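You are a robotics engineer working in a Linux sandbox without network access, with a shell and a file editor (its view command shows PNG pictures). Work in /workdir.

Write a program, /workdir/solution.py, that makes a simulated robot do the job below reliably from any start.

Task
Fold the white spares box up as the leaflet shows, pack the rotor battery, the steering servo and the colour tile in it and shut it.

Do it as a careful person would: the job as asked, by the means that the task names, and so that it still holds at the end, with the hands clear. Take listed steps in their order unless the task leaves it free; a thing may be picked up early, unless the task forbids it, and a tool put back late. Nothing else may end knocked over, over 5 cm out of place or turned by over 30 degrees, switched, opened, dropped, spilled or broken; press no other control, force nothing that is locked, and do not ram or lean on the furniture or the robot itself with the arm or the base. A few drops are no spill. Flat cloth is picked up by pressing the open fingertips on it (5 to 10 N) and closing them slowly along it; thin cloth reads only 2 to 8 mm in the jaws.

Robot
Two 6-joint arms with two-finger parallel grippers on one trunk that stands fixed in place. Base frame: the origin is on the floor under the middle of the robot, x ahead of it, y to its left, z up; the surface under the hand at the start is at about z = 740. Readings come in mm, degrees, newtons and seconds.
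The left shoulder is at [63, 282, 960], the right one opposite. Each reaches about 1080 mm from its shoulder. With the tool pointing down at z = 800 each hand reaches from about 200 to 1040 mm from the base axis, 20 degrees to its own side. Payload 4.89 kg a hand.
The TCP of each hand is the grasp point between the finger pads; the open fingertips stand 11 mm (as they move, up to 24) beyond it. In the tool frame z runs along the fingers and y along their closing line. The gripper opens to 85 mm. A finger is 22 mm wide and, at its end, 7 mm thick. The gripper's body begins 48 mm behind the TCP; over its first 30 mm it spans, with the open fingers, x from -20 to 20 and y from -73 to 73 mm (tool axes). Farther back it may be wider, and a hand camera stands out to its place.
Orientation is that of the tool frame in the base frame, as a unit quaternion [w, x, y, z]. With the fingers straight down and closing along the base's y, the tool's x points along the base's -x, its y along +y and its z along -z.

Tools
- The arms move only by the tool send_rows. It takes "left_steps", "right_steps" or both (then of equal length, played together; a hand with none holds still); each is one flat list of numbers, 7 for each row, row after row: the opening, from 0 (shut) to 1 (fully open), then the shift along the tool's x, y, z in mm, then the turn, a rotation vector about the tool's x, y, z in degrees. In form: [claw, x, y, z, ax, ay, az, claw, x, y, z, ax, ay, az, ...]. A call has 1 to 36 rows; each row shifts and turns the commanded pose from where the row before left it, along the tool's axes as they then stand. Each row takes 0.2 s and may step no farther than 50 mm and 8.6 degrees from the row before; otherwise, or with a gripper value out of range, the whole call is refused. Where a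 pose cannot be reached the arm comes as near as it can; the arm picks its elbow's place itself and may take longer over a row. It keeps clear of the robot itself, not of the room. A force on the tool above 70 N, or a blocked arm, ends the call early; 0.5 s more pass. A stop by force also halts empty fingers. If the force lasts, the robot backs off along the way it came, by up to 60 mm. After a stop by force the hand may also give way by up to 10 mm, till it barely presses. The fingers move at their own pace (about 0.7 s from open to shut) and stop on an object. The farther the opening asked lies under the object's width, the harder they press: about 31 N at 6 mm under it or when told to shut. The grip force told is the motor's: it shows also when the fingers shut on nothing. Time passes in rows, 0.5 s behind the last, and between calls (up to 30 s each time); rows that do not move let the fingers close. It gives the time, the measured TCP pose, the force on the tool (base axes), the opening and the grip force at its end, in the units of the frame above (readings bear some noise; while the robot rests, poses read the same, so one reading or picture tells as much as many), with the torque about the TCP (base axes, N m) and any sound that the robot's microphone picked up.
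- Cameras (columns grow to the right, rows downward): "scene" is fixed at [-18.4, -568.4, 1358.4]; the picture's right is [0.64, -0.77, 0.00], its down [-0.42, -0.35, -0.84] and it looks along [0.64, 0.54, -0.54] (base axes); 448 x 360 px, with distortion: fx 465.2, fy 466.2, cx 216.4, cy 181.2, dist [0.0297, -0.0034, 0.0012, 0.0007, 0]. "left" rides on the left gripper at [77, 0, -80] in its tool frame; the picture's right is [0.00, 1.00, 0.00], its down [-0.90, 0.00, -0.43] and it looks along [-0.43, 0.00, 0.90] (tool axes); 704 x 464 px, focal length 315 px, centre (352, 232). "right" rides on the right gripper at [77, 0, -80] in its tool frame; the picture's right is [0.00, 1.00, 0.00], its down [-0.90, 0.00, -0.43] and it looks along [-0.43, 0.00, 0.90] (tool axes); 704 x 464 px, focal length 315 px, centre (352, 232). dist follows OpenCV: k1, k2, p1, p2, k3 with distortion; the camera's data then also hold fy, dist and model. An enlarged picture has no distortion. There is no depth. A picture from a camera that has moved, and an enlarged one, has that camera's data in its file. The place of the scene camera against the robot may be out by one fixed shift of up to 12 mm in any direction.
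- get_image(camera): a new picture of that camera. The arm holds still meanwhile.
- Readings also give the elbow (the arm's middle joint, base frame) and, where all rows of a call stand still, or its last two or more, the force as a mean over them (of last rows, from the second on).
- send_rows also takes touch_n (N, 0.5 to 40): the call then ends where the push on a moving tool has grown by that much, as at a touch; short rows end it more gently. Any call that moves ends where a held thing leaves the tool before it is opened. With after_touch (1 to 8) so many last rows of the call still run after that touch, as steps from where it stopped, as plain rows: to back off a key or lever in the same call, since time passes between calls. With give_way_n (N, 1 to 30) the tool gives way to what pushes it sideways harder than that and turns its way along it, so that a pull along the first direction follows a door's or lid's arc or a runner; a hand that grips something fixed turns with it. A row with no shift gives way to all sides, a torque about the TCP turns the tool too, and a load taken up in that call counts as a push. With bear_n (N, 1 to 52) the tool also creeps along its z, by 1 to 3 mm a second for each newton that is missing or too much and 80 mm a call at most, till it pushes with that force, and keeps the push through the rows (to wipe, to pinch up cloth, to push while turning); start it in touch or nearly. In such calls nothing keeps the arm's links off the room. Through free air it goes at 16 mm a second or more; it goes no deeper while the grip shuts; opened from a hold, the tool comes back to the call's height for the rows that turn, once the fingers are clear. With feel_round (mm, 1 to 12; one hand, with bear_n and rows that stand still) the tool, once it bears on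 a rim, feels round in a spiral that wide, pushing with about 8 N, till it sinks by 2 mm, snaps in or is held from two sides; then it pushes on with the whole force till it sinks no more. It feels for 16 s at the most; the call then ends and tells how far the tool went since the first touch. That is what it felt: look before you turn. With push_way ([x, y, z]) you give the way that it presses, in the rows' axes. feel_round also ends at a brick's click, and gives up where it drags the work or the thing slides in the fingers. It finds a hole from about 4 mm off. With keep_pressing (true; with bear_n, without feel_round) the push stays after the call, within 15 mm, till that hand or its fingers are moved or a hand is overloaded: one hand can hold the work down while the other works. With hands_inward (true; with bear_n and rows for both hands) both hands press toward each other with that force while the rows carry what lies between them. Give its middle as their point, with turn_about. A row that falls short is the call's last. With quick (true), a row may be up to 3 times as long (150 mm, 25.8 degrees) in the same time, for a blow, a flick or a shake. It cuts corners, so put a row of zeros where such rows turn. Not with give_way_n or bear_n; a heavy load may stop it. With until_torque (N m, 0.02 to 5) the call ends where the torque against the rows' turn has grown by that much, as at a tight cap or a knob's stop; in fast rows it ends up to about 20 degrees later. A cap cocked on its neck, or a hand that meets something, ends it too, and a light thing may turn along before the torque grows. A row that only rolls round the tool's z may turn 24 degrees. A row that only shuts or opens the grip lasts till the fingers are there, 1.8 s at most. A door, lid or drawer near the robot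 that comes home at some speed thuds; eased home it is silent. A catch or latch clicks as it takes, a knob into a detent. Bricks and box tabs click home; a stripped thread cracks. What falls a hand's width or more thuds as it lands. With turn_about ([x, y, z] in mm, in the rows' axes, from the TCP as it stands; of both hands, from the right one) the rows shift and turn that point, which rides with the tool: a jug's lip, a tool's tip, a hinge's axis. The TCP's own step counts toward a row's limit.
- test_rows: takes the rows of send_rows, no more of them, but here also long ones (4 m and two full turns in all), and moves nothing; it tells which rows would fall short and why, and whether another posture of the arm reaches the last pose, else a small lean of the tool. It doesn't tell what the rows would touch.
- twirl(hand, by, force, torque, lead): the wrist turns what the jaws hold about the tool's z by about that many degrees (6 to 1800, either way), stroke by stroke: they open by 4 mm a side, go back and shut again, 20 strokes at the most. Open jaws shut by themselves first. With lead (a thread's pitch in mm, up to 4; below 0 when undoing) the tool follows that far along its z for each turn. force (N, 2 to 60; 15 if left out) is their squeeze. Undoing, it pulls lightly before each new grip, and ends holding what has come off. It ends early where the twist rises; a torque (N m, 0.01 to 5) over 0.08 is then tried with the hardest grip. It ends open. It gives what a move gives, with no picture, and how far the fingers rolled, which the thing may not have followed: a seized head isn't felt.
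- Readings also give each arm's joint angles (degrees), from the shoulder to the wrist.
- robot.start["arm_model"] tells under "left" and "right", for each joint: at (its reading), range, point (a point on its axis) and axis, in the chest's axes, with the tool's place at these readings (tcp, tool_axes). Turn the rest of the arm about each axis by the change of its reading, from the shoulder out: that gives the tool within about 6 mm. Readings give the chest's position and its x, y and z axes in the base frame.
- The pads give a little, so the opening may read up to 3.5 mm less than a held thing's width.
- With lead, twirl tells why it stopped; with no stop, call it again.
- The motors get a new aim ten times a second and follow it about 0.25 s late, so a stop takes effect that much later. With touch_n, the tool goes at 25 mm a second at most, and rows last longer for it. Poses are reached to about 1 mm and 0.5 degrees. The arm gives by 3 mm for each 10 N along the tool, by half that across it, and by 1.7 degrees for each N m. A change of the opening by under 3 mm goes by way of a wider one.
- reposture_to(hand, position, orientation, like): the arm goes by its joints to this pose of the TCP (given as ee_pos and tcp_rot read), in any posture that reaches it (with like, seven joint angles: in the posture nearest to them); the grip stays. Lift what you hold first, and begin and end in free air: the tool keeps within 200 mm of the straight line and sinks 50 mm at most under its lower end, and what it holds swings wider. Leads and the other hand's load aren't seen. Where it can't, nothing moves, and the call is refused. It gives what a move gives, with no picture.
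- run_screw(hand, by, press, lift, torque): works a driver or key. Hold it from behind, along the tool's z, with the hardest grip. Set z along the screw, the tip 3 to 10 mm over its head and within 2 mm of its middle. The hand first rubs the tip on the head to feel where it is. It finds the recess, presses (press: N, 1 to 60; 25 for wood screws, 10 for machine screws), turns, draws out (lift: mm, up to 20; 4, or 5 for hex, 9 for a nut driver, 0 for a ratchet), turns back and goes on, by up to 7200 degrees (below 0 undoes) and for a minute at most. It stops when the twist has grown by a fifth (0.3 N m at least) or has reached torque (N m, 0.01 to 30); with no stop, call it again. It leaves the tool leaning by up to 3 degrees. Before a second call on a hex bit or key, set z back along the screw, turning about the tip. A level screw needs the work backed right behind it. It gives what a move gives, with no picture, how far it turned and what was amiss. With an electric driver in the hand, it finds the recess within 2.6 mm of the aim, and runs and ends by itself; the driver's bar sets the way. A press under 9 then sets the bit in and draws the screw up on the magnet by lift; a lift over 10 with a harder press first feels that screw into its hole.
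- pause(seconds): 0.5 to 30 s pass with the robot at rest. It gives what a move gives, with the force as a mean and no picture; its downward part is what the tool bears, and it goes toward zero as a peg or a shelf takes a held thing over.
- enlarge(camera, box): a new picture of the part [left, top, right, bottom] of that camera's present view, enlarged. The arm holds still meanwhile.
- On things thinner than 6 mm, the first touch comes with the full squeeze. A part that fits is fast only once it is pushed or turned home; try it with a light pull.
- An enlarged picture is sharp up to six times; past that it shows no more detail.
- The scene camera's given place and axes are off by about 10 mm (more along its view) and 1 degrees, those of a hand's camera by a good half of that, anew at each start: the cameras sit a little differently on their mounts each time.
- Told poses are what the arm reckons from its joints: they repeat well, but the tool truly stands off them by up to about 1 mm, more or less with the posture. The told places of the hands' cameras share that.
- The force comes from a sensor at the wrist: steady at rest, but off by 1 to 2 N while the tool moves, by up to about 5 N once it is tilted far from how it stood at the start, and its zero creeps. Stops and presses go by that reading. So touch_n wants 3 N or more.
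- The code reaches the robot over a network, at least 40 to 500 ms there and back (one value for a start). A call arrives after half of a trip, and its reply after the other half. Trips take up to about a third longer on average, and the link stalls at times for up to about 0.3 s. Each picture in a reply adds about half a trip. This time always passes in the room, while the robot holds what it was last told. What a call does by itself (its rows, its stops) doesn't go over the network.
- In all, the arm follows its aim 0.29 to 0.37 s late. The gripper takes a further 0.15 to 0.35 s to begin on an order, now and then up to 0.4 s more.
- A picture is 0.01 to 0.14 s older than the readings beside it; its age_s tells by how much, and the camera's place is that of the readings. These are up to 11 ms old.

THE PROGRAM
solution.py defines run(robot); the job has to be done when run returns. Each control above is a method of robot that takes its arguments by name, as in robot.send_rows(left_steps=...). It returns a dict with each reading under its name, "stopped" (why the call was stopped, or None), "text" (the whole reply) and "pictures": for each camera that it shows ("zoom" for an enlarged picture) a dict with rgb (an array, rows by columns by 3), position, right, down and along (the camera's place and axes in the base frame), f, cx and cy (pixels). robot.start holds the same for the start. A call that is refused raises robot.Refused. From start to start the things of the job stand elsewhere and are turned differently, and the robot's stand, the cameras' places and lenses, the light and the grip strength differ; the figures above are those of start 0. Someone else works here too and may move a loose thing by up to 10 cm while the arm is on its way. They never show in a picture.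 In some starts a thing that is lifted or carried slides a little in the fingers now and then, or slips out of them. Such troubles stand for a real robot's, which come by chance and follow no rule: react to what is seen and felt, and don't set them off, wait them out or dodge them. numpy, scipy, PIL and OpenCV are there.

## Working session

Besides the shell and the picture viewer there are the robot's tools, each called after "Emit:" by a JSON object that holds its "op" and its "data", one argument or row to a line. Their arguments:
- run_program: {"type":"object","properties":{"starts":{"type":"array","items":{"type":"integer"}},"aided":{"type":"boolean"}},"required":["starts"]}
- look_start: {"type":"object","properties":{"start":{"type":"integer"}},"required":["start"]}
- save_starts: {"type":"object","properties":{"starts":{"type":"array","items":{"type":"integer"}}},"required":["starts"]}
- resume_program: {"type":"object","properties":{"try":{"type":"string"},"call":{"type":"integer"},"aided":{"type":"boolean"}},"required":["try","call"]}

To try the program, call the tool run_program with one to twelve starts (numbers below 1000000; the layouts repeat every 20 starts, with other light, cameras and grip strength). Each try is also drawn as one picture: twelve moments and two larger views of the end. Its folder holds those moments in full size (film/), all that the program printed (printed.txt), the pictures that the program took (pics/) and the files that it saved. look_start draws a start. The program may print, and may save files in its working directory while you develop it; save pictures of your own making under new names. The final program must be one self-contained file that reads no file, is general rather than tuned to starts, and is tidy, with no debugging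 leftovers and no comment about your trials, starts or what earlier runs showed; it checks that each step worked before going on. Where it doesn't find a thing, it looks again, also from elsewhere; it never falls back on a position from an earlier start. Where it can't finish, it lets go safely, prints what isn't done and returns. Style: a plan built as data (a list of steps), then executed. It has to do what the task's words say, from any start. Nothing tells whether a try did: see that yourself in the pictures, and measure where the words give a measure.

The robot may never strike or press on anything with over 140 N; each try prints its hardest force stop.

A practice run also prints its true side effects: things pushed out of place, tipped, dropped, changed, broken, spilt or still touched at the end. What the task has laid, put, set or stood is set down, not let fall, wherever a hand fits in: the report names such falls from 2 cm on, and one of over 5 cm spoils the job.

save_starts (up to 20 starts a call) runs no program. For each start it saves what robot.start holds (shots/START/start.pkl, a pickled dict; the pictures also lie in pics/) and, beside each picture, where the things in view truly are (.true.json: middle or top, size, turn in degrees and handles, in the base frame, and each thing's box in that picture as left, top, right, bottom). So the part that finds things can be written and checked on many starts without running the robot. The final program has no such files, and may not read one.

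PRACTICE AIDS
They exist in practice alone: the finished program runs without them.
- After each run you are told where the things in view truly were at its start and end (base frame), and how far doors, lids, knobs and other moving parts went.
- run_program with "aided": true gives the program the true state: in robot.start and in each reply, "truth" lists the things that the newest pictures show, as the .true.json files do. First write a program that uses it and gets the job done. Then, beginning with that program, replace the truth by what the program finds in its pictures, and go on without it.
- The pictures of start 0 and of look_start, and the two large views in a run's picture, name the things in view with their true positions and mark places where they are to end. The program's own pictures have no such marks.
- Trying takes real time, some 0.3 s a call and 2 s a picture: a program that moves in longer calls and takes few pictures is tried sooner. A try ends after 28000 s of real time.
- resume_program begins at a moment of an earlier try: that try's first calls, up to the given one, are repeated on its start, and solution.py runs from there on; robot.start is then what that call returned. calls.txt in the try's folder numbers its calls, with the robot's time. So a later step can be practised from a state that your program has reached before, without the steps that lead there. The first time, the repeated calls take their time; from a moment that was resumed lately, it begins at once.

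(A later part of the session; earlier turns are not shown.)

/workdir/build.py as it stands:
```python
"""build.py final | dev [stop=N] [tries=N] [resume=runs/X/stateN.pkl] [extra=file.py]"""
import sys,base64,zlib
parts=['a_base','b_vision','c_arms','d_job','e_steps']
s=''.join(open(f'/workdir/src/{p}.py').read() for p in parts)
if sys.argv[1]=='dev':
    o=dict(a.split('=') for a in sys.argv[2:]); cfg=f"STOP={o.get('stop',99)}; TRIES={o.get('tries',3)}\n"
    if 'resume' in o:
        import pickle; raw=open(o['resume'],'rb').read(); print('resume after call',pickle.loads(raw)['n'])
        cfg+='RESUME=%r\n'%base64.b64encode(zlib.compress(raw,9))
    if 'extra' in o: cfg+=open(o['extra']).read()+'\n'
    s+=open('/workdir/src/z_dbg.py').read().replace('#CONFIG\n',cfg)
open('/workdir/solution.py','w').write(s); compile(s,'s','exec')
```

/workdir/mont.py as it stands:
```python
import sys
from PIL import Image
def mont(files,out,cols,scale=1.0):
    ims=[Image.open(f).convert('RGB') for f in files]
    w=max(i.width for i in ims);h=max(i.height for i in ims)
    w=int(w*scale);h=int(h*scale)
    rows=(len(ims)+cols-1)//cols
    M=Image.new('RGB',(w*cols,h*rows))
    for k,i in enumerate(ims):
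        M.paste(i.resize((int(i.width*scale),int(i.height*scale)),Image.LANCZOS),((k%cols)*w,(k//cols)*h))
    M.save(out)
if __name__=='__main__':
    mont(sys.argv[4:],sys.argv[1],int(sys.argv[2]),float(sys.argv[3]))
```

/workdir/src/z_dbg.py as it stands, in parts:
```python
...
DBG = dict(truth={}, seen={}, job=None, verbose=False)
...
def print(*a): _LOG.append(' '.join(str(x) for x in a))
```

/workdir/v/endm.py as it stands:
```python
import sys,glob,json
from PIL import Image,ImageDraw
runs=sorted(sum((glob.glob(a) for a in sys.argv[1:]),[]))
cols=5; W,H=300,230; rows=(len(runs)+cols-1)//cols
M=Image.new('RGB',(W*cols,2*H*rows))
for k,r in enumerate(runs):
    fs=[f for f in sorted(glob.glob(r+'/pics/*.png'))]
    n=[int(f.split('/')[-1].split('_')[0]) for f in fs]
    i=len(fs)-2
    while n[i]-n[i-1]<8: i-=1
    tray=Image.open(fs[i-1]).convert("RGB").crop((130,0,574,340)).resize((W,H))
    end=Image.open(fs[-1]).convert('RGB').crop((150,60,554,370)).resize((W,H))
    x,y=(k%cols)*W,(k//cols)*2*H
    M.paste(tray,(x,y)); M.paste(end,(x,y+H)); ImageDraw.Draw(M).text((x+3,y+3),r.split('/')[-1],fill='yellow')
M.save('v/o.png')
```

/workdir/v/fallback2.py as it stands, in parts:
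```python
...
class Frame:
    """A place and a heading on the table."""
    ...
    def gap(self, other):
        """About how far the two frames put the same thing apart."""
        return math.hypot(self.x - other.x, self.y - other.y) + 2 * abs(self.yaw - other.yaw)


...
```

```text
truly, parts that move: white spares box right lid wing turns from 90 (shut) to 0 (open) degrees: 0 at the start, 0 to 93.2 on the way, 87.7 at the end; white spares box right back ear turns from 90 (shut) to 0 (open) degrees: 0 at the start, -75.7 to 152.5 on the way, 90 at the end; white spares box lid turns from 90 (shut) to 0 (open) degrees: -0 at the start, -0.2 to 92.2 on the way, 92.2 at the end; white spares box back wall turns from 90 (shut) to 0 (open) degrees: -0 at the start, -0.2 to 90.5 on the way, 90.5 at the end; white spares box right side turns from 90 (shut) to 0 (open) degrees: 0 at the start, 0 to 160 on the way, 89.9 at the end; white spares box lid flap turns from 90 (shut) to 0 (open) degrees: 0 at the start, 0 to 168 on the way, 98.8 at the end; white spares box left lid wing turns from 90 (shut) to 0 (open) degrees: 0 at the start, 0 to 94.8 on the way, 87.7 at the end; white spares box inner wall turns from 90 (shut) to 0 (open) degrees: 0 at the start, 0 to 109.4 on the way, 89.2 at the end
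done: find the blank and the spares
done: make room round the blank
done: fold the far side up
done: fold the near side up
done: fold the near back ear in
done: fold the far back ear in
done: fold the far front ear in
done: fold the near front ear in
done: raise the front wall
done: roll the inner wall into its slots
done: fold the far wing up
done: fold the near wing up
done: fold the flap up
done: raise the back wall
done: pack the rotor battery
done: pack the steering servo
done: pack the colour tile
done: shut the lid with its wings and flap inside

start 306: the program ran to its end; ended at 783 s after 395 calls; force stops 0; side effects: none; picture: runs/045_start306/film.png
truly, at the start (base frame, mm): white spares box middle [518.0, 137.0, 741.0], turned -169.0 degrees; rotor battery middle [488.0, 381.0, 750.0], turned 100.0 degrees; white spares box inside top [518.0, 135.0, 743.0], turned -169.0 degrees; steering servo middle [558.0, 410.0, 750.0], turned 92.0 degrees; colour tile middle [530.0, -231.0, 749.0], turned 61.0 degrees; white spares box lid flap middle [569.0, -129.0, 741.0], turned to 0.0 degrees (shut 90.0, open 0.0); white spares box lid middle [553.0, -45.0, 741.0], turned to -0.0 degrees (shut 90.0, open 0.0); white spares box right lid wing middle [445.0, -68.0, 741.0], turned to 0.0 degrees (shut 90.0, open 0.0); white spares box left lid wing middle [661.0, -27.0, 741.0], turned to 0.0 degrees (shut 90.0, open 0.0); white spares box back wall middle [536.0, 44.0, 741.0], turned to -0.0 degrees (shut 90.0, open 0.0); white spares box right back ear middle [418.0, 22.0, 741.0], turned to 0.0 degrees (shut 90.0, open 0.0); white spares box left back ear middle [653.0, 67.0, 741.0], turned to 0.0 degrees (shut 90.0, open 0.0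); white spares box left front ear middle [618.0, 255.0, 741.0], turned to -0.0 degrees (shut 90.0, open 0.0); white spares box inner wall middle [490.0, 283.0, 741.0], turned to 0.0 degrees (shut 90.0, open 0.0); white spares box wall top middle [495.0, 257.0, 741.0], turned to -0.0 degrees (shut 90.0, open 0.0); white spares box front wall middle [500.0, 231.0, 741.0], turned to -0.0 degrees (shut 90.0, open 0.0)
truly, at the end (base frame, mm): white spares box middle [516.0, 120.0, 741.0], turned 177.0 degrees; white spares box inside top [516.0, 118.0, 743.0], turned 177.0 degrees; white spares box wall top middle [520.0, 188.0, 789.0], turned to 86.9 degrees (shut 90.0, open 0.0); white spares box front wall middle [520.0, 192.0, 765.0], turned to 89.4 degrees (shut 90.0, open 0.0); white spares box inner wall middle [520.0, 185.0, 766.0], turned to 92.3 degrees (shut 90.0, open 0.0); white spares box lid flap middle [519.0, 178.0, 763.0], turned to 98.9 degrees (shut 90.0, open 0.0); white spares box lid middle [516.0, 115.0, 785.0], turned to 92.6 degrees (shut 90.0, open 0.0); white spares box back wall middle [512.0, 49.0, 765.0], turned to 90.5 degrees (shut 90.0, open 0.0); white spares box right side middle [420.0, 125.0, 765.0], turned to 89.8 degrees (shut 90.0, open 0.0); white spares box right lid wing middle [423.0, 123.0, 767.0], turned to 87.7 degrees (shut 90.0, open 0.0); white spares box left lid wing middle [608.0, 112.0, 767.0], turned to 87.7 degrees (shut 90.0, open 0.0); white spares box left side middle [612.0, 114.0, 765.0], turned to 89.8 degrees (shut 90.0, open 0.0)
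truly, parts that move: white spares box lid flap turns from 90 (shut) to 0 (open) degrees: 0 at the start, 0 to 168.4 on the way, 98.9 at the end; white spares box lid turns from 90 (shut) to 0 (open) degrees: -0 at the start, -0.3 to 92.6 on the way, 92.6 at the end; white spares box right lid wing turns from 90 (shut) to 0 (open) degrees: 0 at the start, 0 to 94.1 on the way, 87.7 at the end; white spares box left lid wing turns from 90 (shut) to 0 (open) degrees: 0 at the start, 0 to 93.3 on the way, 87.7 at the end; white spares box back wall turns from 90 (shut) to 0 (open) degrees: -0 at the start, -0.2 to 90.5 on the way, 90.5 at the end; white spares box right back ear turns from 90 (shut) to 0 (open) degrees: 0 at the start, -75.4 to 152.5 on the way, 90 at the end; white spares box left back ear turns from 90 (shut) to 0 (open) degrees: 0 at the start, -73 to 154.7 on the way, 90 at the end; white spares box left front ear turns from 90 (shut) to 0 (open) degrees: -0 at the start, -73.1 to 140.5 on the way, 89.6 at the end
done: find the blank and the spares
done: make room round the blank
done: fold the far side up
done: fold the near side up
done: fold the near back ear in
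done: fold the far back ear in
done: fold the far front ear in
done: fold the near front ear in
done: raise the front wall
done: roll the inner wall into its slots
done: fold the far wing up
done: fold the near wing up
done: fold the flap up
done: raise the back wall
done: pack the rotor battery
done: pack the steering servo
done: pack the colour tile
done: shut the lid with its wings and flap inside

start 310: the program ran to its end; ended at 642 s after 316 calls; force stops 0; side effects: none; picture: runs/045_start310/film.png
truly, at the start (base frame, mm): white spares box middle [551.0, 3.0, 741.0], turned 154.0 degrees; rotor battery middle [552.0, 288.0, 750.0], turned 156.0 degrees; white spares box inside top [551.0, 2.0, 743.0], turned 154.0 degrees; steering servo middle [677.0, 375.0, 750.0], turned -45.0 degrees; colour tile middle [618.0, -369.0, 749.0], turned 157.0 degrees; white spares box left back ear middle [618.0, -134.0, 741.0], turned to 0.0 degrees (shut 90.0, open 0.0); white spares box left lid wing middle [567.0, -214.0, 741.0], turned to 0.0 degrees (shut 90.0, open 0.0); white spares box back wall middle [510.0, -82.0, 741.0], turned to -0.0 degrees (shut 90.0, open 0.0); white spares box left side middle [659.0, -49.0, 741.0], turned to 0.0 degrees (shut 90.0, open 0.0); white spares box lid middle [470.0, -163.0, 741.0], turned to -0.0 degrees (shut 90.0, open 0.0); white spares box lid flap middle [432.0, -240.0, 741.0], turned to 0.0 degrees (shut 90.0, open 0.0); white spares box left front ear middle [702.0, 38.0, 741.0], turned to -0.0 degrees (shut 90.0, open 0.0); white spares box right lid wing middle [370.0, -117.0, 741.0], turned to 0.0 degrees (shut 90.0, open 0.0); white spares box right back ear middle [402.0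, -29.0, 741.0], turned to 0.0 degrees (shut 90.0, open 0.0); white spares box front wall middle [593.0, 89.0, 741.0], turned to -0.0 degrees (shut 90.0, open 0.0); white spares box right side middle [444.0, 56.0, 741.0], turned to 0.0 degrees (shut 90.0, open 0.0)
truly, at the end (base frame, mm): white spares box middle [564.0, 11.0, 741.0], turned 171.0 degrees; white spares box inside top [564.0, 9.0, 743.0], turned 171.0 degrees; white spares box wall top middle [576.0, 78.0, 789.0], turned to 86.4 degrees (shut 90.0, open 0.0); white spares box front wall middle [576.0, 82.0, 765.0], turned to 89.4 degrees (shut 90.0, open 0.0); white spares box lid flap middle [574.0, 67.0, 763.0], turned to 98.9 degrees (shut 90.0, open 0.0); white spares box lid middle [564.0, 6.0, 785.0], turned to 92.6 degrees (shut 90.0, open 0.0); white spares box back wall middle [553.0, -60.0, 765.0], turned to 90.5 degrees (shut 90.0, open 0.0); white spares box right side middle [469.0, 27.0, 765.0], turned to 90.0 degrees (shut 90.0, open 0.0); white spares box right lid wing middle [472.0, 23.0, 767.0], turned to 87.7 degrees (shut 90.0, open 0.0); white spares box left side middle [659.0, -5.0, 765.0], turned to 90.0 degrees (shut 90.0, open 0.0)
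truly, parts that move: white spares box left back ear turns from 90 (shut) to 0 (open) degrees: 0 at the start, -73.3 to 152.7 on the way, 90 at the end; white spares box left lid wing turns from 90 (shut) to 0 (open) degrees: 0 at the start, 0 to 93.8 on the way, 87.8 at the end; white spares box back wall turns from 90 (shut) to 0 (open) degrees: -0 at the start, -0.2 to 90.5 on the way, 90.5 at the end; white spares box left side turns from 90 (shut) to 0 (open) degrees: 0 at the start, 0 to 159.2 on the way, 90 at the end; white spares box lid turns from 90 (shut) to 0 (open) degrees: -0 at the start, -0.3 to 92.6 on the way, 92.6 at the end; white spares box lid flap turns from 90 (shut) to 0 (open) degrees: 0 at the start, 0 to 168.6 on the way, 98.9 at the end; white spares box left front ear turns from 90 (shut) to 0 (open) degrees: -0 at the start, -73.3 to 140.3 on the way, 89.6 at the end; white spares box right lid wing turns from 90 (shut) to 0 (open) degrees: 0 at the start, 0 to 91.4 on the way, 87.7 at the end
done: find the blank and the spares
done: make room round the blank
done: fold the far side up
done: fold the near side up
done: fold the near back ear in
done: fold the far back ear in
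done: fold the far front ear in
done: fold the near front ear in
done: raise the front wall
done: roll the inner wall into its slots
done: fold the far wing up
done: fold the near wing up
done: fold the flap up
done: raise the back wall
done: pack the rotor battery
done: pack the steering servo
done: pack the colour tile
done: shut the lid with its wings and flap inside

start 315: the program ran to its end; ended at 682 s after 323 calls; force stops 0; side effects: none; picture: runs/045_start315/film.png
truly, at the start (base frame, mm): white spares box middle [415.0, 31.0, 741.0], turned 174.0 degrees; rotor battery middle [379.0, 334.0, 750.0], turned -129.0 degrees; white spares box inside top [415.0, 30.0, 743.0], turned 174.0 degrees; steering servo middle [662.0, 206.0, 750.0], turned -60.0 degrees; colour tile middle [382.0, -350.0, 749.0], turned 79.0 degrees; white spares box left lid wing middle [505.0, -167.0, 741.0], turned to 0.0 degrees (shut 90.0, open 0.0); leaflet middle [741.0, -91.0, 873.0], turned -91.0 degrees; white spares box left back ear middle [525.0, -75.0, 741.0], turned to 0.0 degrees (shut 90.0, open 0.0); white spares box lid middle [396.0, -153.0, 741.0], turned to -0.0 degrees (shut 90.0, open 0.0); white spares box back wall middle [405.0, -63.0, 741.0], turned to -0.0 degrees (shut 90.0, open 0.0); white spares box left side middle [535.0, 19.0, 741.0], turned to 0.0 degrees (shut 90.0, open 0.0); white spares box left front ear middle [544.0, 116.0, 741.0], turned to -0.0 degrees (shut 90.0, open 0.0); white spares box inner wall middle [430.0, 179.0, 741.0], turned to 0.0 degrees (shut 90.0, open 0.0); white spares box lid flap middle [387.0, -238.0, 741.0], turned to 0.0 degrees (shut 90.0, open 0.0); white spares box wall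 top middle [428.0, 153.0, 741.0], turned to -0.0 degrees (shut 90.0, open 0.0); white spares box front wall middle [425.0, 126.0, 741.0], turned to -0.0 degrees (shut 90.0, open 0.0)
truly, at the end (base frame, mm): white spares box inside top [456.0, 29.0, 743.0], turned 174.0 degrees; white spares box wall top middle [463.0, 99.0, 789.0], turned to 89.3 degrees (shut 90.0, open 0.0); white spares box front wall middle [464.0, 102.0, 765.0], turned to 89.4 degrees (shut 90.0, open 0.0); white spares box inner wall middle [463.0, 95.0, 765.0], turned to 89.8 degrees (shut 90.0, open 0.0); white spares box lid flap middle [462.0, 88.0, 763.0], turned to 99.5 degrees (shut 90.0, open 0.0); white spares box lid middle [456.0, 26.0, 785.0], turned to 92.6 degrees (shut 90.0, open 0.0); white spares box back wall middle [450.0, -40.0, 765.0], turned to 90.5 degrees (shut 90.0, open 0.0); white spares box right side middle [361.0, 40.0, 765.0], turned to 89.9 degrees (shut 90.0, open 0.0); white spares box right lid wing middle [364.0, 37.0, 767.0], turned to 87.7 degrees (shut 90.0, open 0.0); white spares box left lid wing middle [549.0, 19.0, 767.0], turned to 87.7 degrees (shut 90.0, open 0.0); white spares box left side middle [553.0, 21.0, 765.0], turned to 89.8 degrees (shut 90.0, open 0.0)
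truly, parts that move: white spares box left lid wing turns from 90 (shut) to 0 (open) degrees: 0 at the start, 0 to 94.5 on the way, 87.7 at the end; white spares box left back ear turns from 90 (shut) to 0 (open) degrees: 0 at the start, -73.7 to 153.8 on the way, 90 at the end; white spares box lid turns from 90 (shut) to 0 (open) degrees: -0 at the start, -0.3 to 92.6 on the way, 92.6 at the end; white spares box back wall turns from 90 (shut) to 0 (open) degrees: -0 at the start, -0.2 to 90.5 on the way, 90.5 at the end; white spares box left side turns from 90 (shut) to 0 (open) degrees: 0 at the start, 0 to 159.3 on the way, 89.8 at the end; white spares box left front ear turns from 90 (shut) to 0 (open) degrees: -0 at the start, -73.7 to 141.6 on the way, 89.6 at the end; white spares box inner wall turns from 90 (shut) to 0 (open) degrees: 0 at the start, -0.5 to 109.4 on the way, 89.8 at the end; white spares box lid flap turns from 90 (shut) to 0 (open) degrees: 0 at the start, 0 to 169.2 on the way, 99.5 at the end
done: find the blank and the spares
done: make room round the blank
done: fold the far side up
done: fold the near side up
done: fold the near back ear in
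done: fold the far back ear in
done: fold the far front ear in
done: fold the near front ear in
done: raise the front wall
done: roll the inner wall into its slots
done: fold the far wing up
done: fold the near wing up
done: fold the flap up
done: raise the back wall
done: pack the rotor battery
done: pack the steering servo
pack the colour tile: the colour tile slipped out of the fingers
done: pack the colour tile
done: shut the lid with its wings and flap inside

start 316: the program ran to its end; ended at 718 s after 323 calls; force stops 0; side effects: none; picture: runs/045_start316/film.png
truly, at the start (base frame, mm): white spares box middle [506.0, 48.0, 741.0], turned -170.0 degrees; rotor battery middle [554.0, 395.0, 750.0], turned -152.0 degrees; white spares box inside top [507.0, 46.0, 743.0], turned -170.0 degrees; steering servo middle [617.0, 314.0, 750.0], turned 26.0 degrees; colour tile middle [513.0, -309.0, 749.0], turned 18.0 degrees; white spares box lid middle [540.0, -134.0, 741.0], turned to -0.0 degrees (shut 90.0, open 0.0); white spares box lid flap middle [555.0, -218.0, 741.0], turned to 0.0 degrees (shut 90.0, open 0.0); white spares box right lid wing middle [432.0, -157.0, 741.0], turned to 0.0 degrees (shut 90.0, open 0.0); white spares box back wall middle [523.0, -46.0, 741.0], turned to -0.0 degrees (shut 90.0, open 0.0); white spares box left lid wing middle [648.0, -117.0, 741.0], turned to 0.0 degrees (shut 90.0, open 0.0); white spares box right back ear middle [405.0, -67.0, 741.0], turned to 0.0 degrees (shut 90.0, open 0.0); white spares box left back ear middle [641.0, -23.0, 741.0], turned to 0.0 degrees (shut 90.0, open 0.0); white spares box left front ear middle [607.0, 165.0, 741.0], turned to -0.0 degrees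 (shut 90.0, open 0.0); white spares box inner wall middle [479.0, 194.0, 741.0], turned to 0.0 degrees (shut 90.0, open 0.0); white spares box right side middle [388.0, 26.0, 741.0], turned to 0.0 degrees (shut 90.0, open 0.0); white spares box left side middle [624.0, 70.0, 741.0], turned to 0.0 degrees (shut 90.0, open 0.0)
truly, at the end (base frame, mm): white spares box middle [502.0, 61.0, 741.0], turned -175.0 degrees; white spares box inside top [502.0, 60.0, 743.0], turned -175.0 degrees; white spares box wall top middle [495.0, 129.0, 789.0], turned to 89.9 degrees (shut 90.0, open 0.0); white spares box front wall middle [495.0, 133.0, 765.0], turned to 89.4 degrees (shut 90.0, open 0.0); white spares box inner wall middle [495.0, 126.0, 765.0], turned to 89.2 degrees (shut 90.0, open 0.0); white spares box lid flap middle [496.0, 118.0, 763.0], turned to 99.7 degrees (shut 90.0, open 0.0); white spares box lid middle [502.0, 57.0, 785.0], turned to 92.6 degrees (shut 90.0, open 0.0); white spares box back wall middle [508.0, -10.0, 765.0], turned to 90.5 degrees (shut 90.0, open 0.0); white spares box right side middle [406.0, 52.0, 765.0], turned to 90.3 degrees (shut 90.0, open 0.0); white spares box right lid wing middle [410.0, 50.0, 767.0], turned to 87.8 degrees (shut 90.0, open 0.0); white spares box left lid wing middle [594.0, 67.0, 767.0], turned to 87.8 degrees (shut 90.0, open 0.0); white spares box left side middle [597.0, 70.0, 765.0], turned to 90.4 degrees (shut 90.0, open 0.0)
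truly, parts that move: white spares box lid turns from 90 (shut) to 0 (open) degrees: -0 at the start, -0.4 to 92.6 on the way, 92.6 at the end; white spares box lid flap turns from 90 (shut) to 0 (open) degrees: 0 at the start, 0 to 169.4 on the way, 99.7 at the end; white spares box right lid wing turns from 90 (shut) to 0 (open) degrees: 0 at the start, 0 to 92.7 on the way, 87.8 at the end; white spares box back wall turns from 90 (shut) to 0 (open) degrees: -0 at the start, -0.2 to 90.5 on the way, 90.5 at the end; white spares box left lid wing turns from 90 (shut) to 0 (open) degrees: 0 at the start, 0 to 94.8 on the way, 87.8 at the end; white spares box right back ear turns from 90 (shut) to 0 (open) degrees: 0 at the start, -76.1 to 152.7 on the way, 90 at the end; white spares box left back ear turns from 90 (shut) to 0 (open) degrees: 0 at the start, -74.1 to 153.9 on the way, 90 at the end; white spares box left front ear turns from 90 (shut) to 0 (open) degrees: -0 at the start, -74.1 to 140.9 on the way, 89.6 at the end
done: find the blank and the spares
done: make room round the blank
done: fold the far side up
done: fold the near side up
done: fold the near back ear in
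done: fold the far back ear in
done: fold the far front ear in
done: fold the near front ear in
done: raise the front wall
done: roll the inner wall into its slots
done: fold the far wing up
done: fold the near wing up
done: fold the flap up
done: raise the back wall
pack the rotor battery: the fingers missed the rotor battery
done: pack the rotor battery
done: pack the steering servo
done: pack the colour tile
done: shut the lid with its wings and flap inside

start 317: the program ran to its end; ended at 668 s after 317 calls; force stops 0; side effects: none; picture: runs/045_start317/film.png
truly, at the start (base frame, mm): white spares box middle [461.0, 46.0, 741.0], turned 163.0 degrees; rotor battery middle [488.0, 296.0, 750.0], turned 151.0 degrees; white spares box inside top [460.0, 45.0, 743.0], turned 163.0 degrees; steering servo middle [596.0, 254.0, 750.0], turned -110.0 degrees; colour tile middle [471.0, -335.0, 749.0], turned 121.0 degrees; white spares box left lid wing middle [512.0, -165.0, 741.0], turned to 0.0 degrees (shut 90.0, open 0.0); white spares box left back ear middle [549.0, -79.0, 741.0], turned to 0.0 degrees (shut 90.0, open 0.0); white spares box lid middle [408.0, -131.0, 741.0], turned to -0.0 degrees (shut 90.0, open 0.0); white spares box lid flap middle [384.0, -213.0, 741.0], turned to 0.0 degrees (shut 90.0, open 0.0); white spares box back wall middle [434.0, -45.0, 741.0], turned to -0.0 degrees (shut 90.0, open 0.0); white spares box left side middle [576.0, 12.0, 741.0], turned to 0.0 degrees (shut 90.0, open 0.0); white spares box right lid wing middle [302.0, -103.0, 741.0], turned to 0.0 degrees (shut 90.0, open 0.0); leaflet middle [810.0, 10.0, 873.0], turned -96.0 degrees; white spares box right back ear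 middle [319.0, -10.0, 741.0], turned to 0.0 degrees (shut 90.0, open 0.0); white spares box left front ear middle [603.0, 105.0, 741.0], turned to -0.0 degrees (shut 90.0, open 0.0); white spares box front wall middle [488.0, 138.0, 741.0], turned to -0.0 degrees (shut 90.0, open 0.0)
truly, at the end (base frame, mm): white spares box middle [468.0, 50.0, 741.0], turned 172.0 degrees; white spares box inside top [468.0, 48.0, 743.0], turned 172.0 degrees; white spares box wall top middle [477.0, 118.0, 789.0], turned to 89.0 degrees (shut 90.0, open 0.0); white spares box front wall middle [478.0, 121.0, 765.0], turned to 89.4 degrees (shut 90.0, open 0.0); white spares box right front ear middle [411.0, 126.0, 765.0], turned to 89.6 degrees (shut 90.0, open 0.0); white spares box inner wall middle [477.0, 114.0, 766.0], turned to 90.1 degrees (shut 90.0, open 0.0); white spares box lid flap middle [476.0, 107.0, 763.0], turned to 99.0 degrees (shut 90.0, open 0.0); white spares box lid middle [468.0, 45.0, 785.0], turned to 92.4 degrees (shut 90.0, open 0.0); white spares box back wall middle [459.0, -21.0, 765.0], turned to 90.5 degrees (shut 90.0, open 0.0); white spares box right back ear middle [390.0, -9.0, 765.0], turned to 90.0 degrees (shut 90.0, open 0.0); white spares box right side middle [373.0, 63.0, 765.0], turned to 89.9 degrees (shut 90.0, open 0.0); white spares box right lid wing middle [376.0, 59.0, 767.0], turned to 87.7 degrees (shut 90.0, open 0.0); white spares box left side middle [564.0, 37.0, 765.0], turned to 89.9 degrees (shut 90.0, open 0.0)
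truly, parts that move: white spares box left lid wing turns from 90 (shut) to 0 (open) degrees: 0 at the start, 0 to 93.8 on the way, 87.7 at the end; white spares box left back ear turns from 90 (shut) to 0 (open) degrees: 0 at the start, -74.2 to 154.3 on the way, 89.9 at the end; white spares box lid turns from 90 (shut) to 0 (open) degrees: -0 at the start, -0.2 to 92.4 on the way, 92.4 at the end; white spares box lid flap turns from 90 (shut) to 0 (open) degrees: 0 at the start, 0 to 168.5 on the way, 99 at the end; white spares box back wall turns from 90 (shut) to 0 (open) degrees: -0 at the start, -0.2 to 90.5 on the way, 90.5 at the end; white spares box left side turns from 90 (shut) to 0 (open) degrees: 0 at the start, 0 to 159.5 on the way, 89.9 at the end; white spares box right lid wing turns from 90 (shut) to 0 (open) degrees: 0 at the start, 0 to 91.8 on the way, 87.7 at the end; white spares box right back ear turns from 90 (shut) to 0 (open) degrees: 0 at the start, -76.3 to 153.9 on the way, 90 at the end
done: find the blank and the spares
done: make room round the blank
done: fold the far side up
done: fold the near side up
done: fold the near back ear in
done: fold the far back ear in
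done: fold the far front ear in
done: fold the near front ear in
done: raise the front wall
done: roll the inner wall into its slots
done: fold the far wing up
done: fold the near wing up
done: fold the flap up
done: raise the back wall
done: pack the rotor battery
done: pack the steering servo
done: pack the colour tile
done: shut the lid with its wings and flap inside

start 318: the program ran to its end; ended at 639 s after 313 calls; force stops 0; side effects: none; picture: runs/045_start318/film.png
truly, at the start (base frame, mm): white spares box middle [421.0, 99.0, 741.0], turned 177.0 degrees; rotor battery middle [482.0, 369.0, 750.0], turned -104.0 degrees; white spares box inside top [421.0, 98.0, 743.0], turned 177.0 degrees; steering servo middle [342.0, 353.0, 750.0], turned 63.0 degrees; colour tile middle [544.0, -278.0, 749.0], turned -29.0 degrees; white spares box left back ear middle [535.0, -2.0, 741.0], turned to 0.0 degrees (shut 90.0, open 0.0); white spares box left lid wing middle [520.0, -94.0, 741.0], turned to 0.0 degrees (shut 90.0, open 0.0); white spares box left side middle [541.0, 93.0, 741.0], turned to 0.0 degrees (shut 90.0, open 0.0); white spares box back wall middle [416.0, 4.0, 741.0], turned to -0.0 degrees (shut 90.0, open 0.0); white spares box lid middle [411.0, -86.0, 741.0], turned to -0.0 degrees (shut 90.0, open 0.0); leaflet middle [804.0, 92.0, 873.0], turned -101.0 degrees; white spares box lid flap middle [406.0, -171.0, 741.0], turned to 0.0 degrees (shut 90.0, open 0.0); white spares box left front ear middle [546.0, 190.0, 741.0], turned to -0.0 degrees (shut 90.0, open 0.0); white spares box right lid wing middle [301.0, -83.0, 741.0], turned to 0.0 degrees (shut 90.0, open 0.0); white spares box right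 back ear middle [296.0, 11.0, 741.0], turned to 0.0 degrees (shut 90.0, open 0.0); white spares box front wall middle [426.0, 194.0, 741.0], turned to -0.0 degrees (shut 90.0, open 0.0)
truly, at the end (base frame, mm): white spares box inside top [454.0, 90.0, 743.0], turned 177.0 degrees; white spares box wall top middle [458.0, 160.0, 788.0], turned to 90.7 degrees (shut 90.0, open 0.0); white spares box front wall middle [458.0, 163.0, 765.0], turned to 89.4 degrees (shut 90.0, open 0.0); white spares box inner wall middle [457.0, 156.0, 765.0], turned to 88.4 degrees (shut 90.0, open 0.0); white spares box lid flap middle [457.0, 149.0, 763.0], turned to 98.4 degrees (shut 90.0, open 0.0); white spares box lid middle [454.0, 87.0, 785.0], turned to 92.6 degrees (shut 90.0, open 0.0); white spares box back wall middle [451.0, 20.0, 765.0], turned to 90.5 degrees (shut 90.0, open 0.0); white spares box right side middle [358.0, 96.0, 765.0], turned to 90.1 degrees (shut 90.0, open 0.0); white spares box right lid wing middle [362.0, 93.0, 767.0], turned to 87.8 degrees (shut 90.0, open 0.0); white spares box left lid wing middle [547.0, 84.0, 767.0], turned to 87.8 degrees (shut 90.0, open 0.0); white spares box left side middle [551.0, 87.0, 765.0], turned to 90.2 degrees (shut 90.0, open 0.0)
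truly, parts that move: white spares box left back ear turns from 90 (shut) to 0 (open) degrees: 0 at the start, -74.3 to 152.3 on the way, 90 at the end; white spares box left lid wing turns from 90 (shut) to 0 (open) degrees: 0 at the start, 0 to 95 on the way, 87.8 at the end; white spares box left side turns from 90 (shut) to 0 (open) degrees: 0 at the start, 0 to 159.5 on the way, 90.2 at the end; white spares box back wall turns from 90 (shut) to 0 (open) degrees: -0 at the start, -0.2 to 90.5 on the way, 90.5 at the end; white spares box lid turns from 90 (shut) to 0 (open) degrees: -0 at the start, -0.2 to 92.6 on the way, 92.6 at the end; white spares box lid flap turns from 90 (shut) to 0 (open) degrees: 0 at the start, 0 to 167.8 on the way, 98.4 at the end; white spares box left front ear turns from 90 (shut) to 0 (open) degrees: -0 at the start, -74.3 to 141.1 on the way, 89.6 at the end; white spares box right lid wing turns from 90 (shut) to 0 (open) degrees: 0 at the start, 0 to 92.6 on the way, 87.8 at the end
done: find the blank and the spares
done: make room round the blank
done: fold the far side up
done: fold the near side up
done: fold the near back ear in
done: fold the far back ear in
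done: fold the far front ear in
done: fold the near front ear in
done: raise the front wall
done: roll the inner wall into its slots
done: fold the far wing up
done: fold the near wing up
done: fold the flap up
done: raise the back wall
done: pack the rotor battery
done: pack the steering servo
done: pack the colour tile
done: shut the lid with its wings and flap inside

start 319: the program ran to its end; ended at 678 s after 314 calls; force stops 0; side effects: none; picture: runs/045_start319/film.png
truly, at the start (base frame, mm): white spares box middle [560.0, 117.0, 741.0], turned -172.0 degrees; rotor battery middle [508.0, 364.0, 750.0], turned 144.0 degrees; white spares box inside top [560.0, 115.0, 743.0], turned -172.0 degrees; steering servo middle [551.0, 480.0, 750.0], turned 82.0 degrees; colour tile middle [483.0, -249.0, 749.0], turned 14.0 degrees; white spares box lid middle [585.0, -67.0, 741.0], turned to -0.0 degrees (shut 90.0, open 0.0); white spares box right lid wing middle [477.0, -84.0, 741.0], turned to 0.0 degrees (shut 90.0, open 0.0); white spares box lid flap middle [597.0, -151.0, 741.0], turned to 0.0 degrees (shut 90.0, open 0.0); white spares box back wall middle [573.0, 23.0, 741.0], turned to -0.0 degrees (shut 90.0, open 0.0); white spares box right back ear middle [454.0, 7.0, 741.0], turned to 0.0 degrees (shut 90.0, open 0.0); white spares box left lid wing middle [694.0, -55.0, 741.0], turned to 0.0 degrees (shut 90.0, open 0.0); white spares box left back ear middle [691.0, 40.0, 741.0], turned to 0.0 degrees (shut 90.0, open 0.0); white spares box inner wall middle [539.0, 264.0, 741.0], turned to 0.0 degrees (shut 90.0, open 0.0); white spares box wall top middle [543.0, 238.0, 741.0], turned to -0.0 degrees (shut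 90.0, open 0.0); white spares box right side middle [441.0, 101.0, 741.0], turned to 0.0 degrees (shut 90.0, open 0.0); white spares box right front ear middle [427.0, 197.0, 741.0], turned to -0.0 degrees (shut 90.0, open 0.0)
truly, at the end (base frame, mm): white spares box middle [563.0, 110.0, 741.0], turned -175.0 degrees; white spares box inside top [563.0, 108.0, 743.0], turned -175.0 degrees; white spares box wall top middle [557.0, 178.0, 789.0], turned to 86.5 degrees (shut 90.0, open 0.0); white spares box front wall middle [557.0, 181.0, 765.0], turned to 89.4 degrees (shut 90.0, open 0.0); white spares box inner wall middle [558.0, 174.0, 766.0], turned to 92.6 degrees (shut 90.0, open 0.0); white spares box lid flap middle [558.0, 167.0, 763.0], turned to 98.4 degrees (shut 90.0, open 0.0); white spares box lid middle [564.0, 105.0, 785.0], turned to 92.4 degrees (shut 90.0, open 0.0); white spares box back wall middle [569.0, 39.0, 765.0], turned to 90.5 degrees (shut 90.0, open 0.0); white spares box right side middle [467.0, 101.0, 765.0], turned to 90.0 degrees (shut 90.0, open 0.0); white spares box right lid wing middle [471.0, 99.0, 767.0], turned to 87.8 degrees (shut 90.0, open 0.0); white spares box left side middle [659.0, 118.0, 765.0], turned to 90.1 degrees (shut 90.0, open 0.0)
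truly, parts that move: white spares box lid turns from 90 (shut) to 0 (open) degrees: -0 at the start, -0.3 to 92.4 on the way, 92.4 at the end; white spares box right lid wing turns from 90 (shut) to 0 (open) degrees: 0 at the start, 0 to 91.6 on the way, 87.8 at the end; white spares box lid flap turns from 90 (shut) to 0 (open) degrees: 0 at the start, 0 to 167.3 on the way, 98.4 at the end; white spares box back wall turns from 90 (shut) to 0 (open) degrees: -0 at the start, -0.2 to 90.5 on the way, 90.5 at the end; white spares box right back ear turns from 90 (shut) to 0 (open) degrees: 0 at the start, -75.7 to 154.7 on the way, 90 at the end; white spares box left lid wing turns from 90 (shut) to 0 (open) degrees: 0 at the start, 0 to 93.6 on the way, 87.8 at the end; white spares box left back ear turns from 90 (shut) to 0 (open) degrees: 0 at the start, -73.2 to 152.5 on the way, 89.9 at the end; white spares box inner wall turns from 90 (shut) to 0 (open) degrees: 0 at the start, 0 to 109.8 on the way, 92.6 at the end
done: find the blank and the spares
done: make room round the blank
done: fold the far side up
done: fold the near side up
done: fold the near back ear in
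done: fold the far back ear in
done: fold the far front ear in
done: fold the near front ear in
done: raise the front wall
done: roll the inner wall into its slots
done: fold the far wing up
done: fold the near wing up
done: fold the flap up
done: raise the back wall
done: pack the rotor battery
done: pack the steering servo
done: pack the colour tile
done: shut the lid with its wings and flap inside
```

```bash
cd /workdir; python3 v/endm.py 'runs/045_*'; python3 -c "
from PIL import Image
a=Image.open('v/o44.png'); M=Image.new('RGB',(1500,460)); M.paste(a.crop((0,0,1500,230)),(0,0)); M.paste(a.crop((0,460,1500,690)),(0,230)); M.save('v/o44b.png')"
```

```text
(no output)
```

View /workdir/v/o.png

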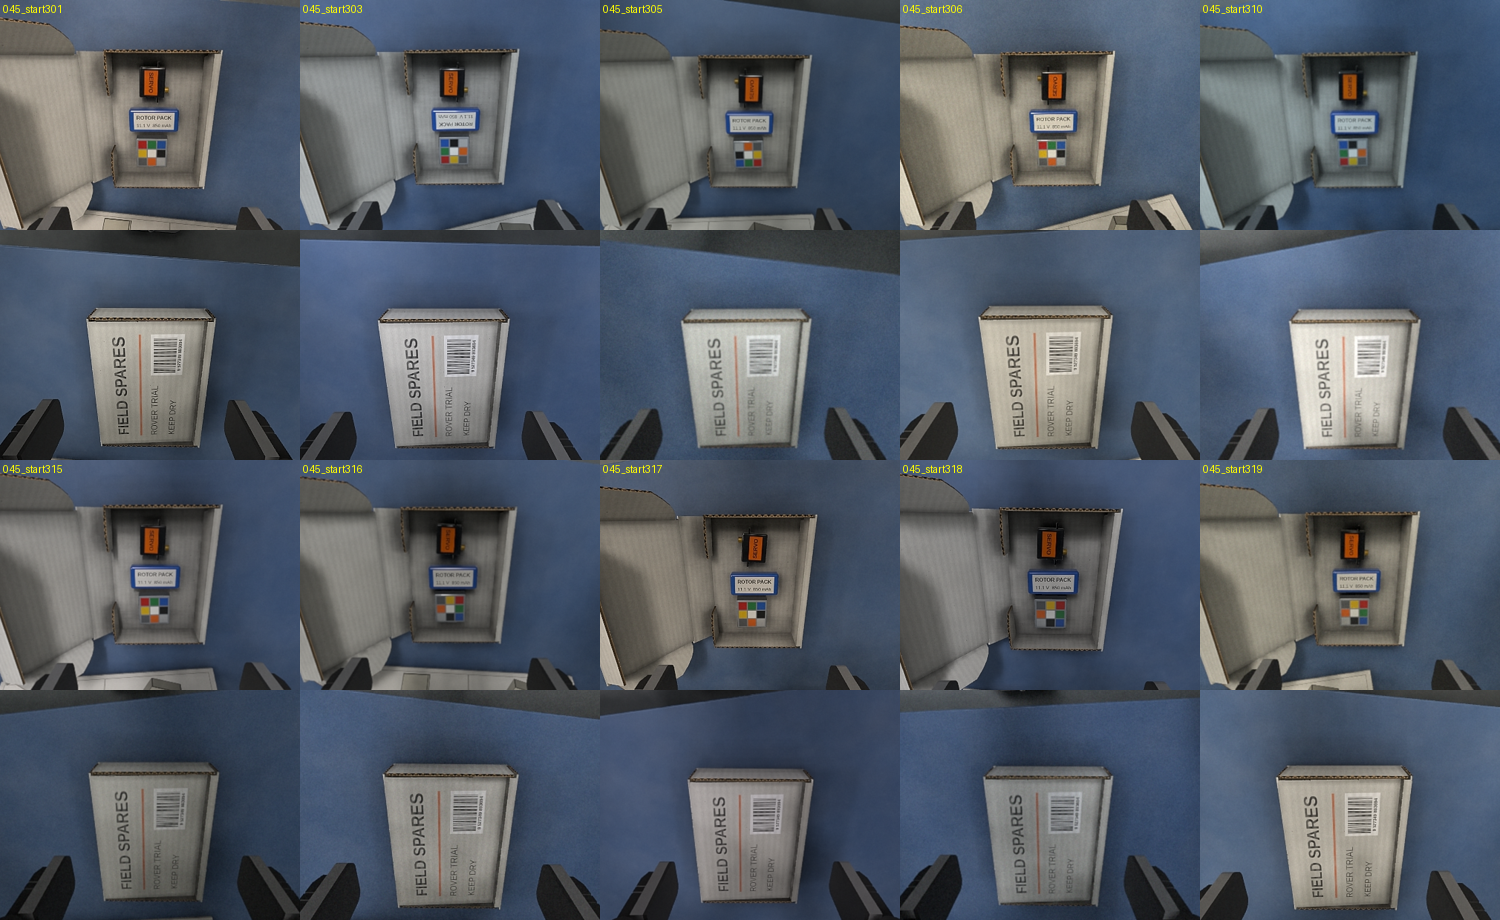

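View /workdir/v/o44b.png

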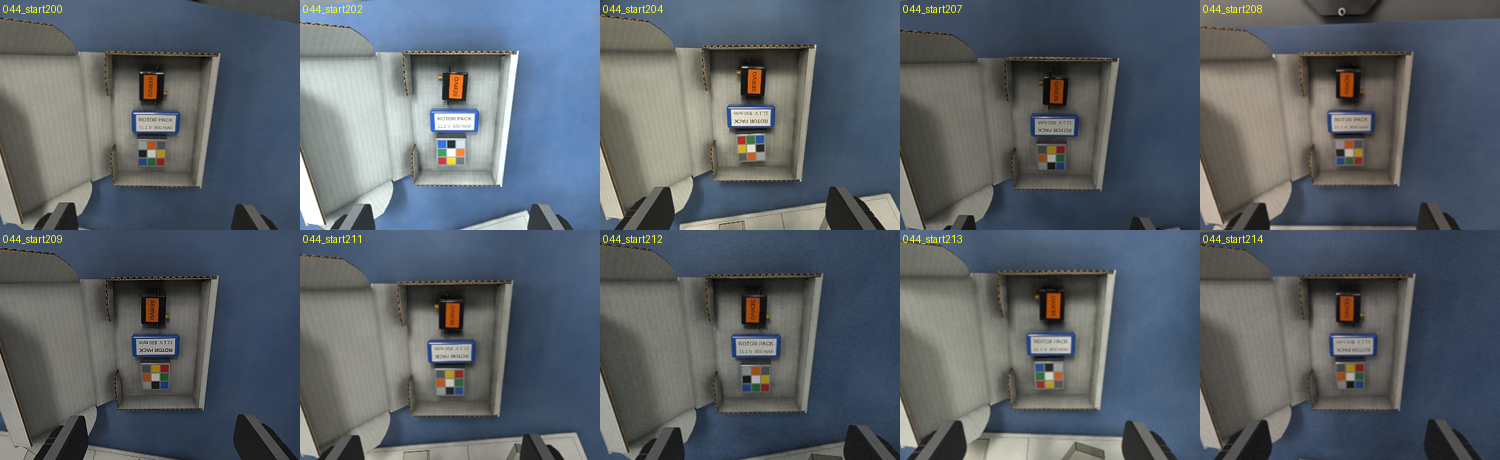

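```bash
cd /workdir; for r in 044_start204 044_start207 045_start316 045_start315 044_start209; do echo == $r; ls $r 2>/dev/null; ls runs/$r/pics/*.png | xargs -n1 basename | tail -32 | sed 's/.png//;s/_left/L/;s/_right/R/' | tr '\n' ' '; echo; done; sed -n 1,3p runs/044_start204/calls.txt; grep -n "" runs/044_start204/calls.txt | sed -n 215,250p | cut -c1-160
```

```text
== 044_start204
173R 180R 194R 196R 212R 214R 230R 235R 242R 259R 266L 268L 270L 277L 279L 281L 283L 293L 295L 297L 299L 301L 311L 313L 315L 318R 320R 331L 333L 335L 350L 359R 
== 044_start207
178R 192R 195R 212R 214R 230R 235R 242R 260R 266L 268L 270L 277L 279L 281L 283L 293L 295L 297L 299L 301L 312L 314L 316L 319R 321R 332L 334L 336L 351L 353L 362R 
== 045_start316
185R 192R 208R 210R 224R 226R 241R 246R 253R 270R 277L 279L 281L 287L 289L 292L 294L 303L 305L 308L 310L 312L 321L 323L 326L 329R 331R 342L 344L 346L 361L 369R 
== 045_start315
179L 183R 190R 205R 207R 222R 224R 239R 245R 251R 269R 276L 278L 280L 290L 292L 294L 296L 298L 308L 310L 312L 315R 317R 325L 328R 330R 341L 343L 345L 360L 369R 
== 044_start209
266R 281R 283R 298R 303R 310R 327R 334L 336L 338L 347L 349L 352L 354L 356L 362L 364L 366L 368L 378L 380L 382L 385R 387R 394L 398R 400R 410L 412L 414L 429L 438R 
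1 0.3 s get_image
2 3.2 s send_rows
3 6.9 s send_rows
215:215 519.1 s send_rows
216:216 522.7 s send_rows
217:217 523.0 s get_image
218:218 524.8 s send_rows
219:219 527.2 s send_rows
220:220 530.6 s send_rows
221:221 533.1 s send_rows
222:222 535.6 s send_rows
223:223 536.0 s get_image
224:224 538.9 s send_rows
225:225 539.3 s get_image
226:226 543.2 s send_rows
227:227 543.7 s get_image
228:228 547.2 s send_rows
229:229 549.3 s send_rows
230:230 551.4 s send_rows
231:231 553.8 s send_rows
232:232 556.7 s send_rows
233:233 557.1 s get_image
234:234 560.0 s send_rows
235:235 560.4 s get_image
236:236 562.1 s send_rows
237:237 562.5 s get_image
238:238 566.6 s send_rows
239:239 567.0 s get_image
240:240 570.5 s send_rows
241:241 573.1 s send_rows
242:242 579.6 s send_rows
243:243 582.7 s send_rows
244:244 585.6 s send_rows
245:245 587.9 s send_rows
246:246 590.5 s send_rows
247:247 593.8 s send_rows
248:248 594.2 s get_image
249:249 596.1 s send_rows
250:250 596.5 s get_image
```

```bash
cd /workdir; P=runs/044_start204/pics; Q=runs/044_start207/pics; R=runs/045_start316/pics; S=runs/045_start315/pics; T=runs/044_start209/pics
python3 mont.py v/o.png 4 0.5 $P/268_left.png $P/270_left.png $P/279_left.png $P/281_left.png $Q/268_left.png $Q/270_left.png $Q/279_left.png $Q/281_left.png $R/279_left.png $R/281_left.png $R/289_left.png $R/292_left.png $S/315_right.png $S/328_right.png $T/385_right.png $T/398_right.png; sed -n '/get_image/!p' runs/044_start209/calls.txt | tail -0; tail -110 runs/044_start209/calls.txt | head -70 | awk '{printf "%s:%s:%s ",$1,$2,substr($4,1,1)}'
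```

```text
280:569.3:s 281:572.5:s 282:572.7:g 283:573.9:s 284:576.1:s 285:579.1:s 286:581.4:s 287:583.7:s 288:583.8:g 289:585.9:s 290:586.1:g 291:589.4:s 292:589.5:g 293:592.5:s 294:594.2:s 295:597.6:s 296:600.4:s 297:603.2:s 298:604.6:s 299:606.8:s 300:609.8:s 301:609.9:g 302:611.4:s 303:611.5:g 304:613.0:s 305:613.1:g 306:615.2:s 307:615.3:g 308:617.6:s 309:617.7:g 310:620.8:s 311:623.1:s 312:625.5:s 313:627.4:s 314:628.8:s 315:628.9:g 316:630.2:s 317:630.3:g 318:631.8:s 319:631.9:g 320:634.4:s 321:634.5:g 322:637.6:s 323:640.1:s 324:643.5:s 325:646.3:s 326:648.9:s 327:650.3:s 328:652.5:s 329:653.9:s 330:654.0:g 331:655.3:s 332:655.5:g 333:656.8:s 334:656.9:g 335:659.2:s 336:662.1:s 337:662.2:g 338:664.5:s 339:664.6:g 340:667.7:s 341:670.0:s 342:672.1:s 343:673.7:s 344:675.5:s 345:677.8:s 346:677.9:g 347:680.3:s 348:682.2:s 349:682.4:g 
```

View /workdir/v/o.png

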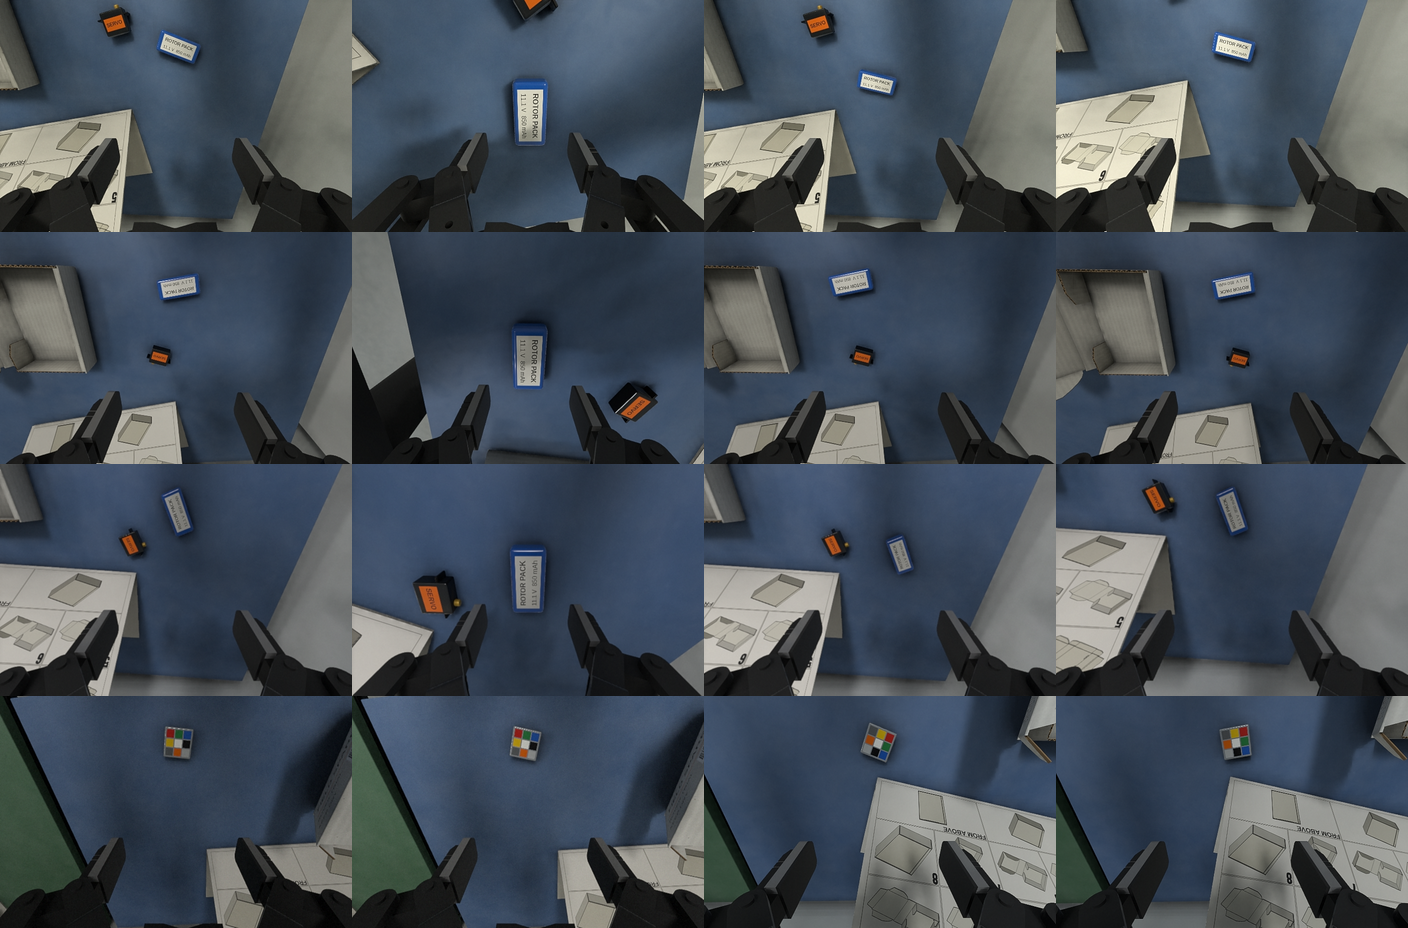

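```bash
cd /workdir; cat > v/x_slide.py <<'EOF'
_N=[0]
def best_place(job):
    _N[0]+=1
    if _N[0]==1: DBG['goal']=Frame(job.box.x-85,job.box.y,job.box.yaw)
    print('gap',job.box.gap(DBG['goal']))
    return (DBG['goal'] if _N[0]<3 else job.box),[]
EOF
python3 build.py dev stop=2 extra=v/x_slide.py
```

```text
(no output)
```

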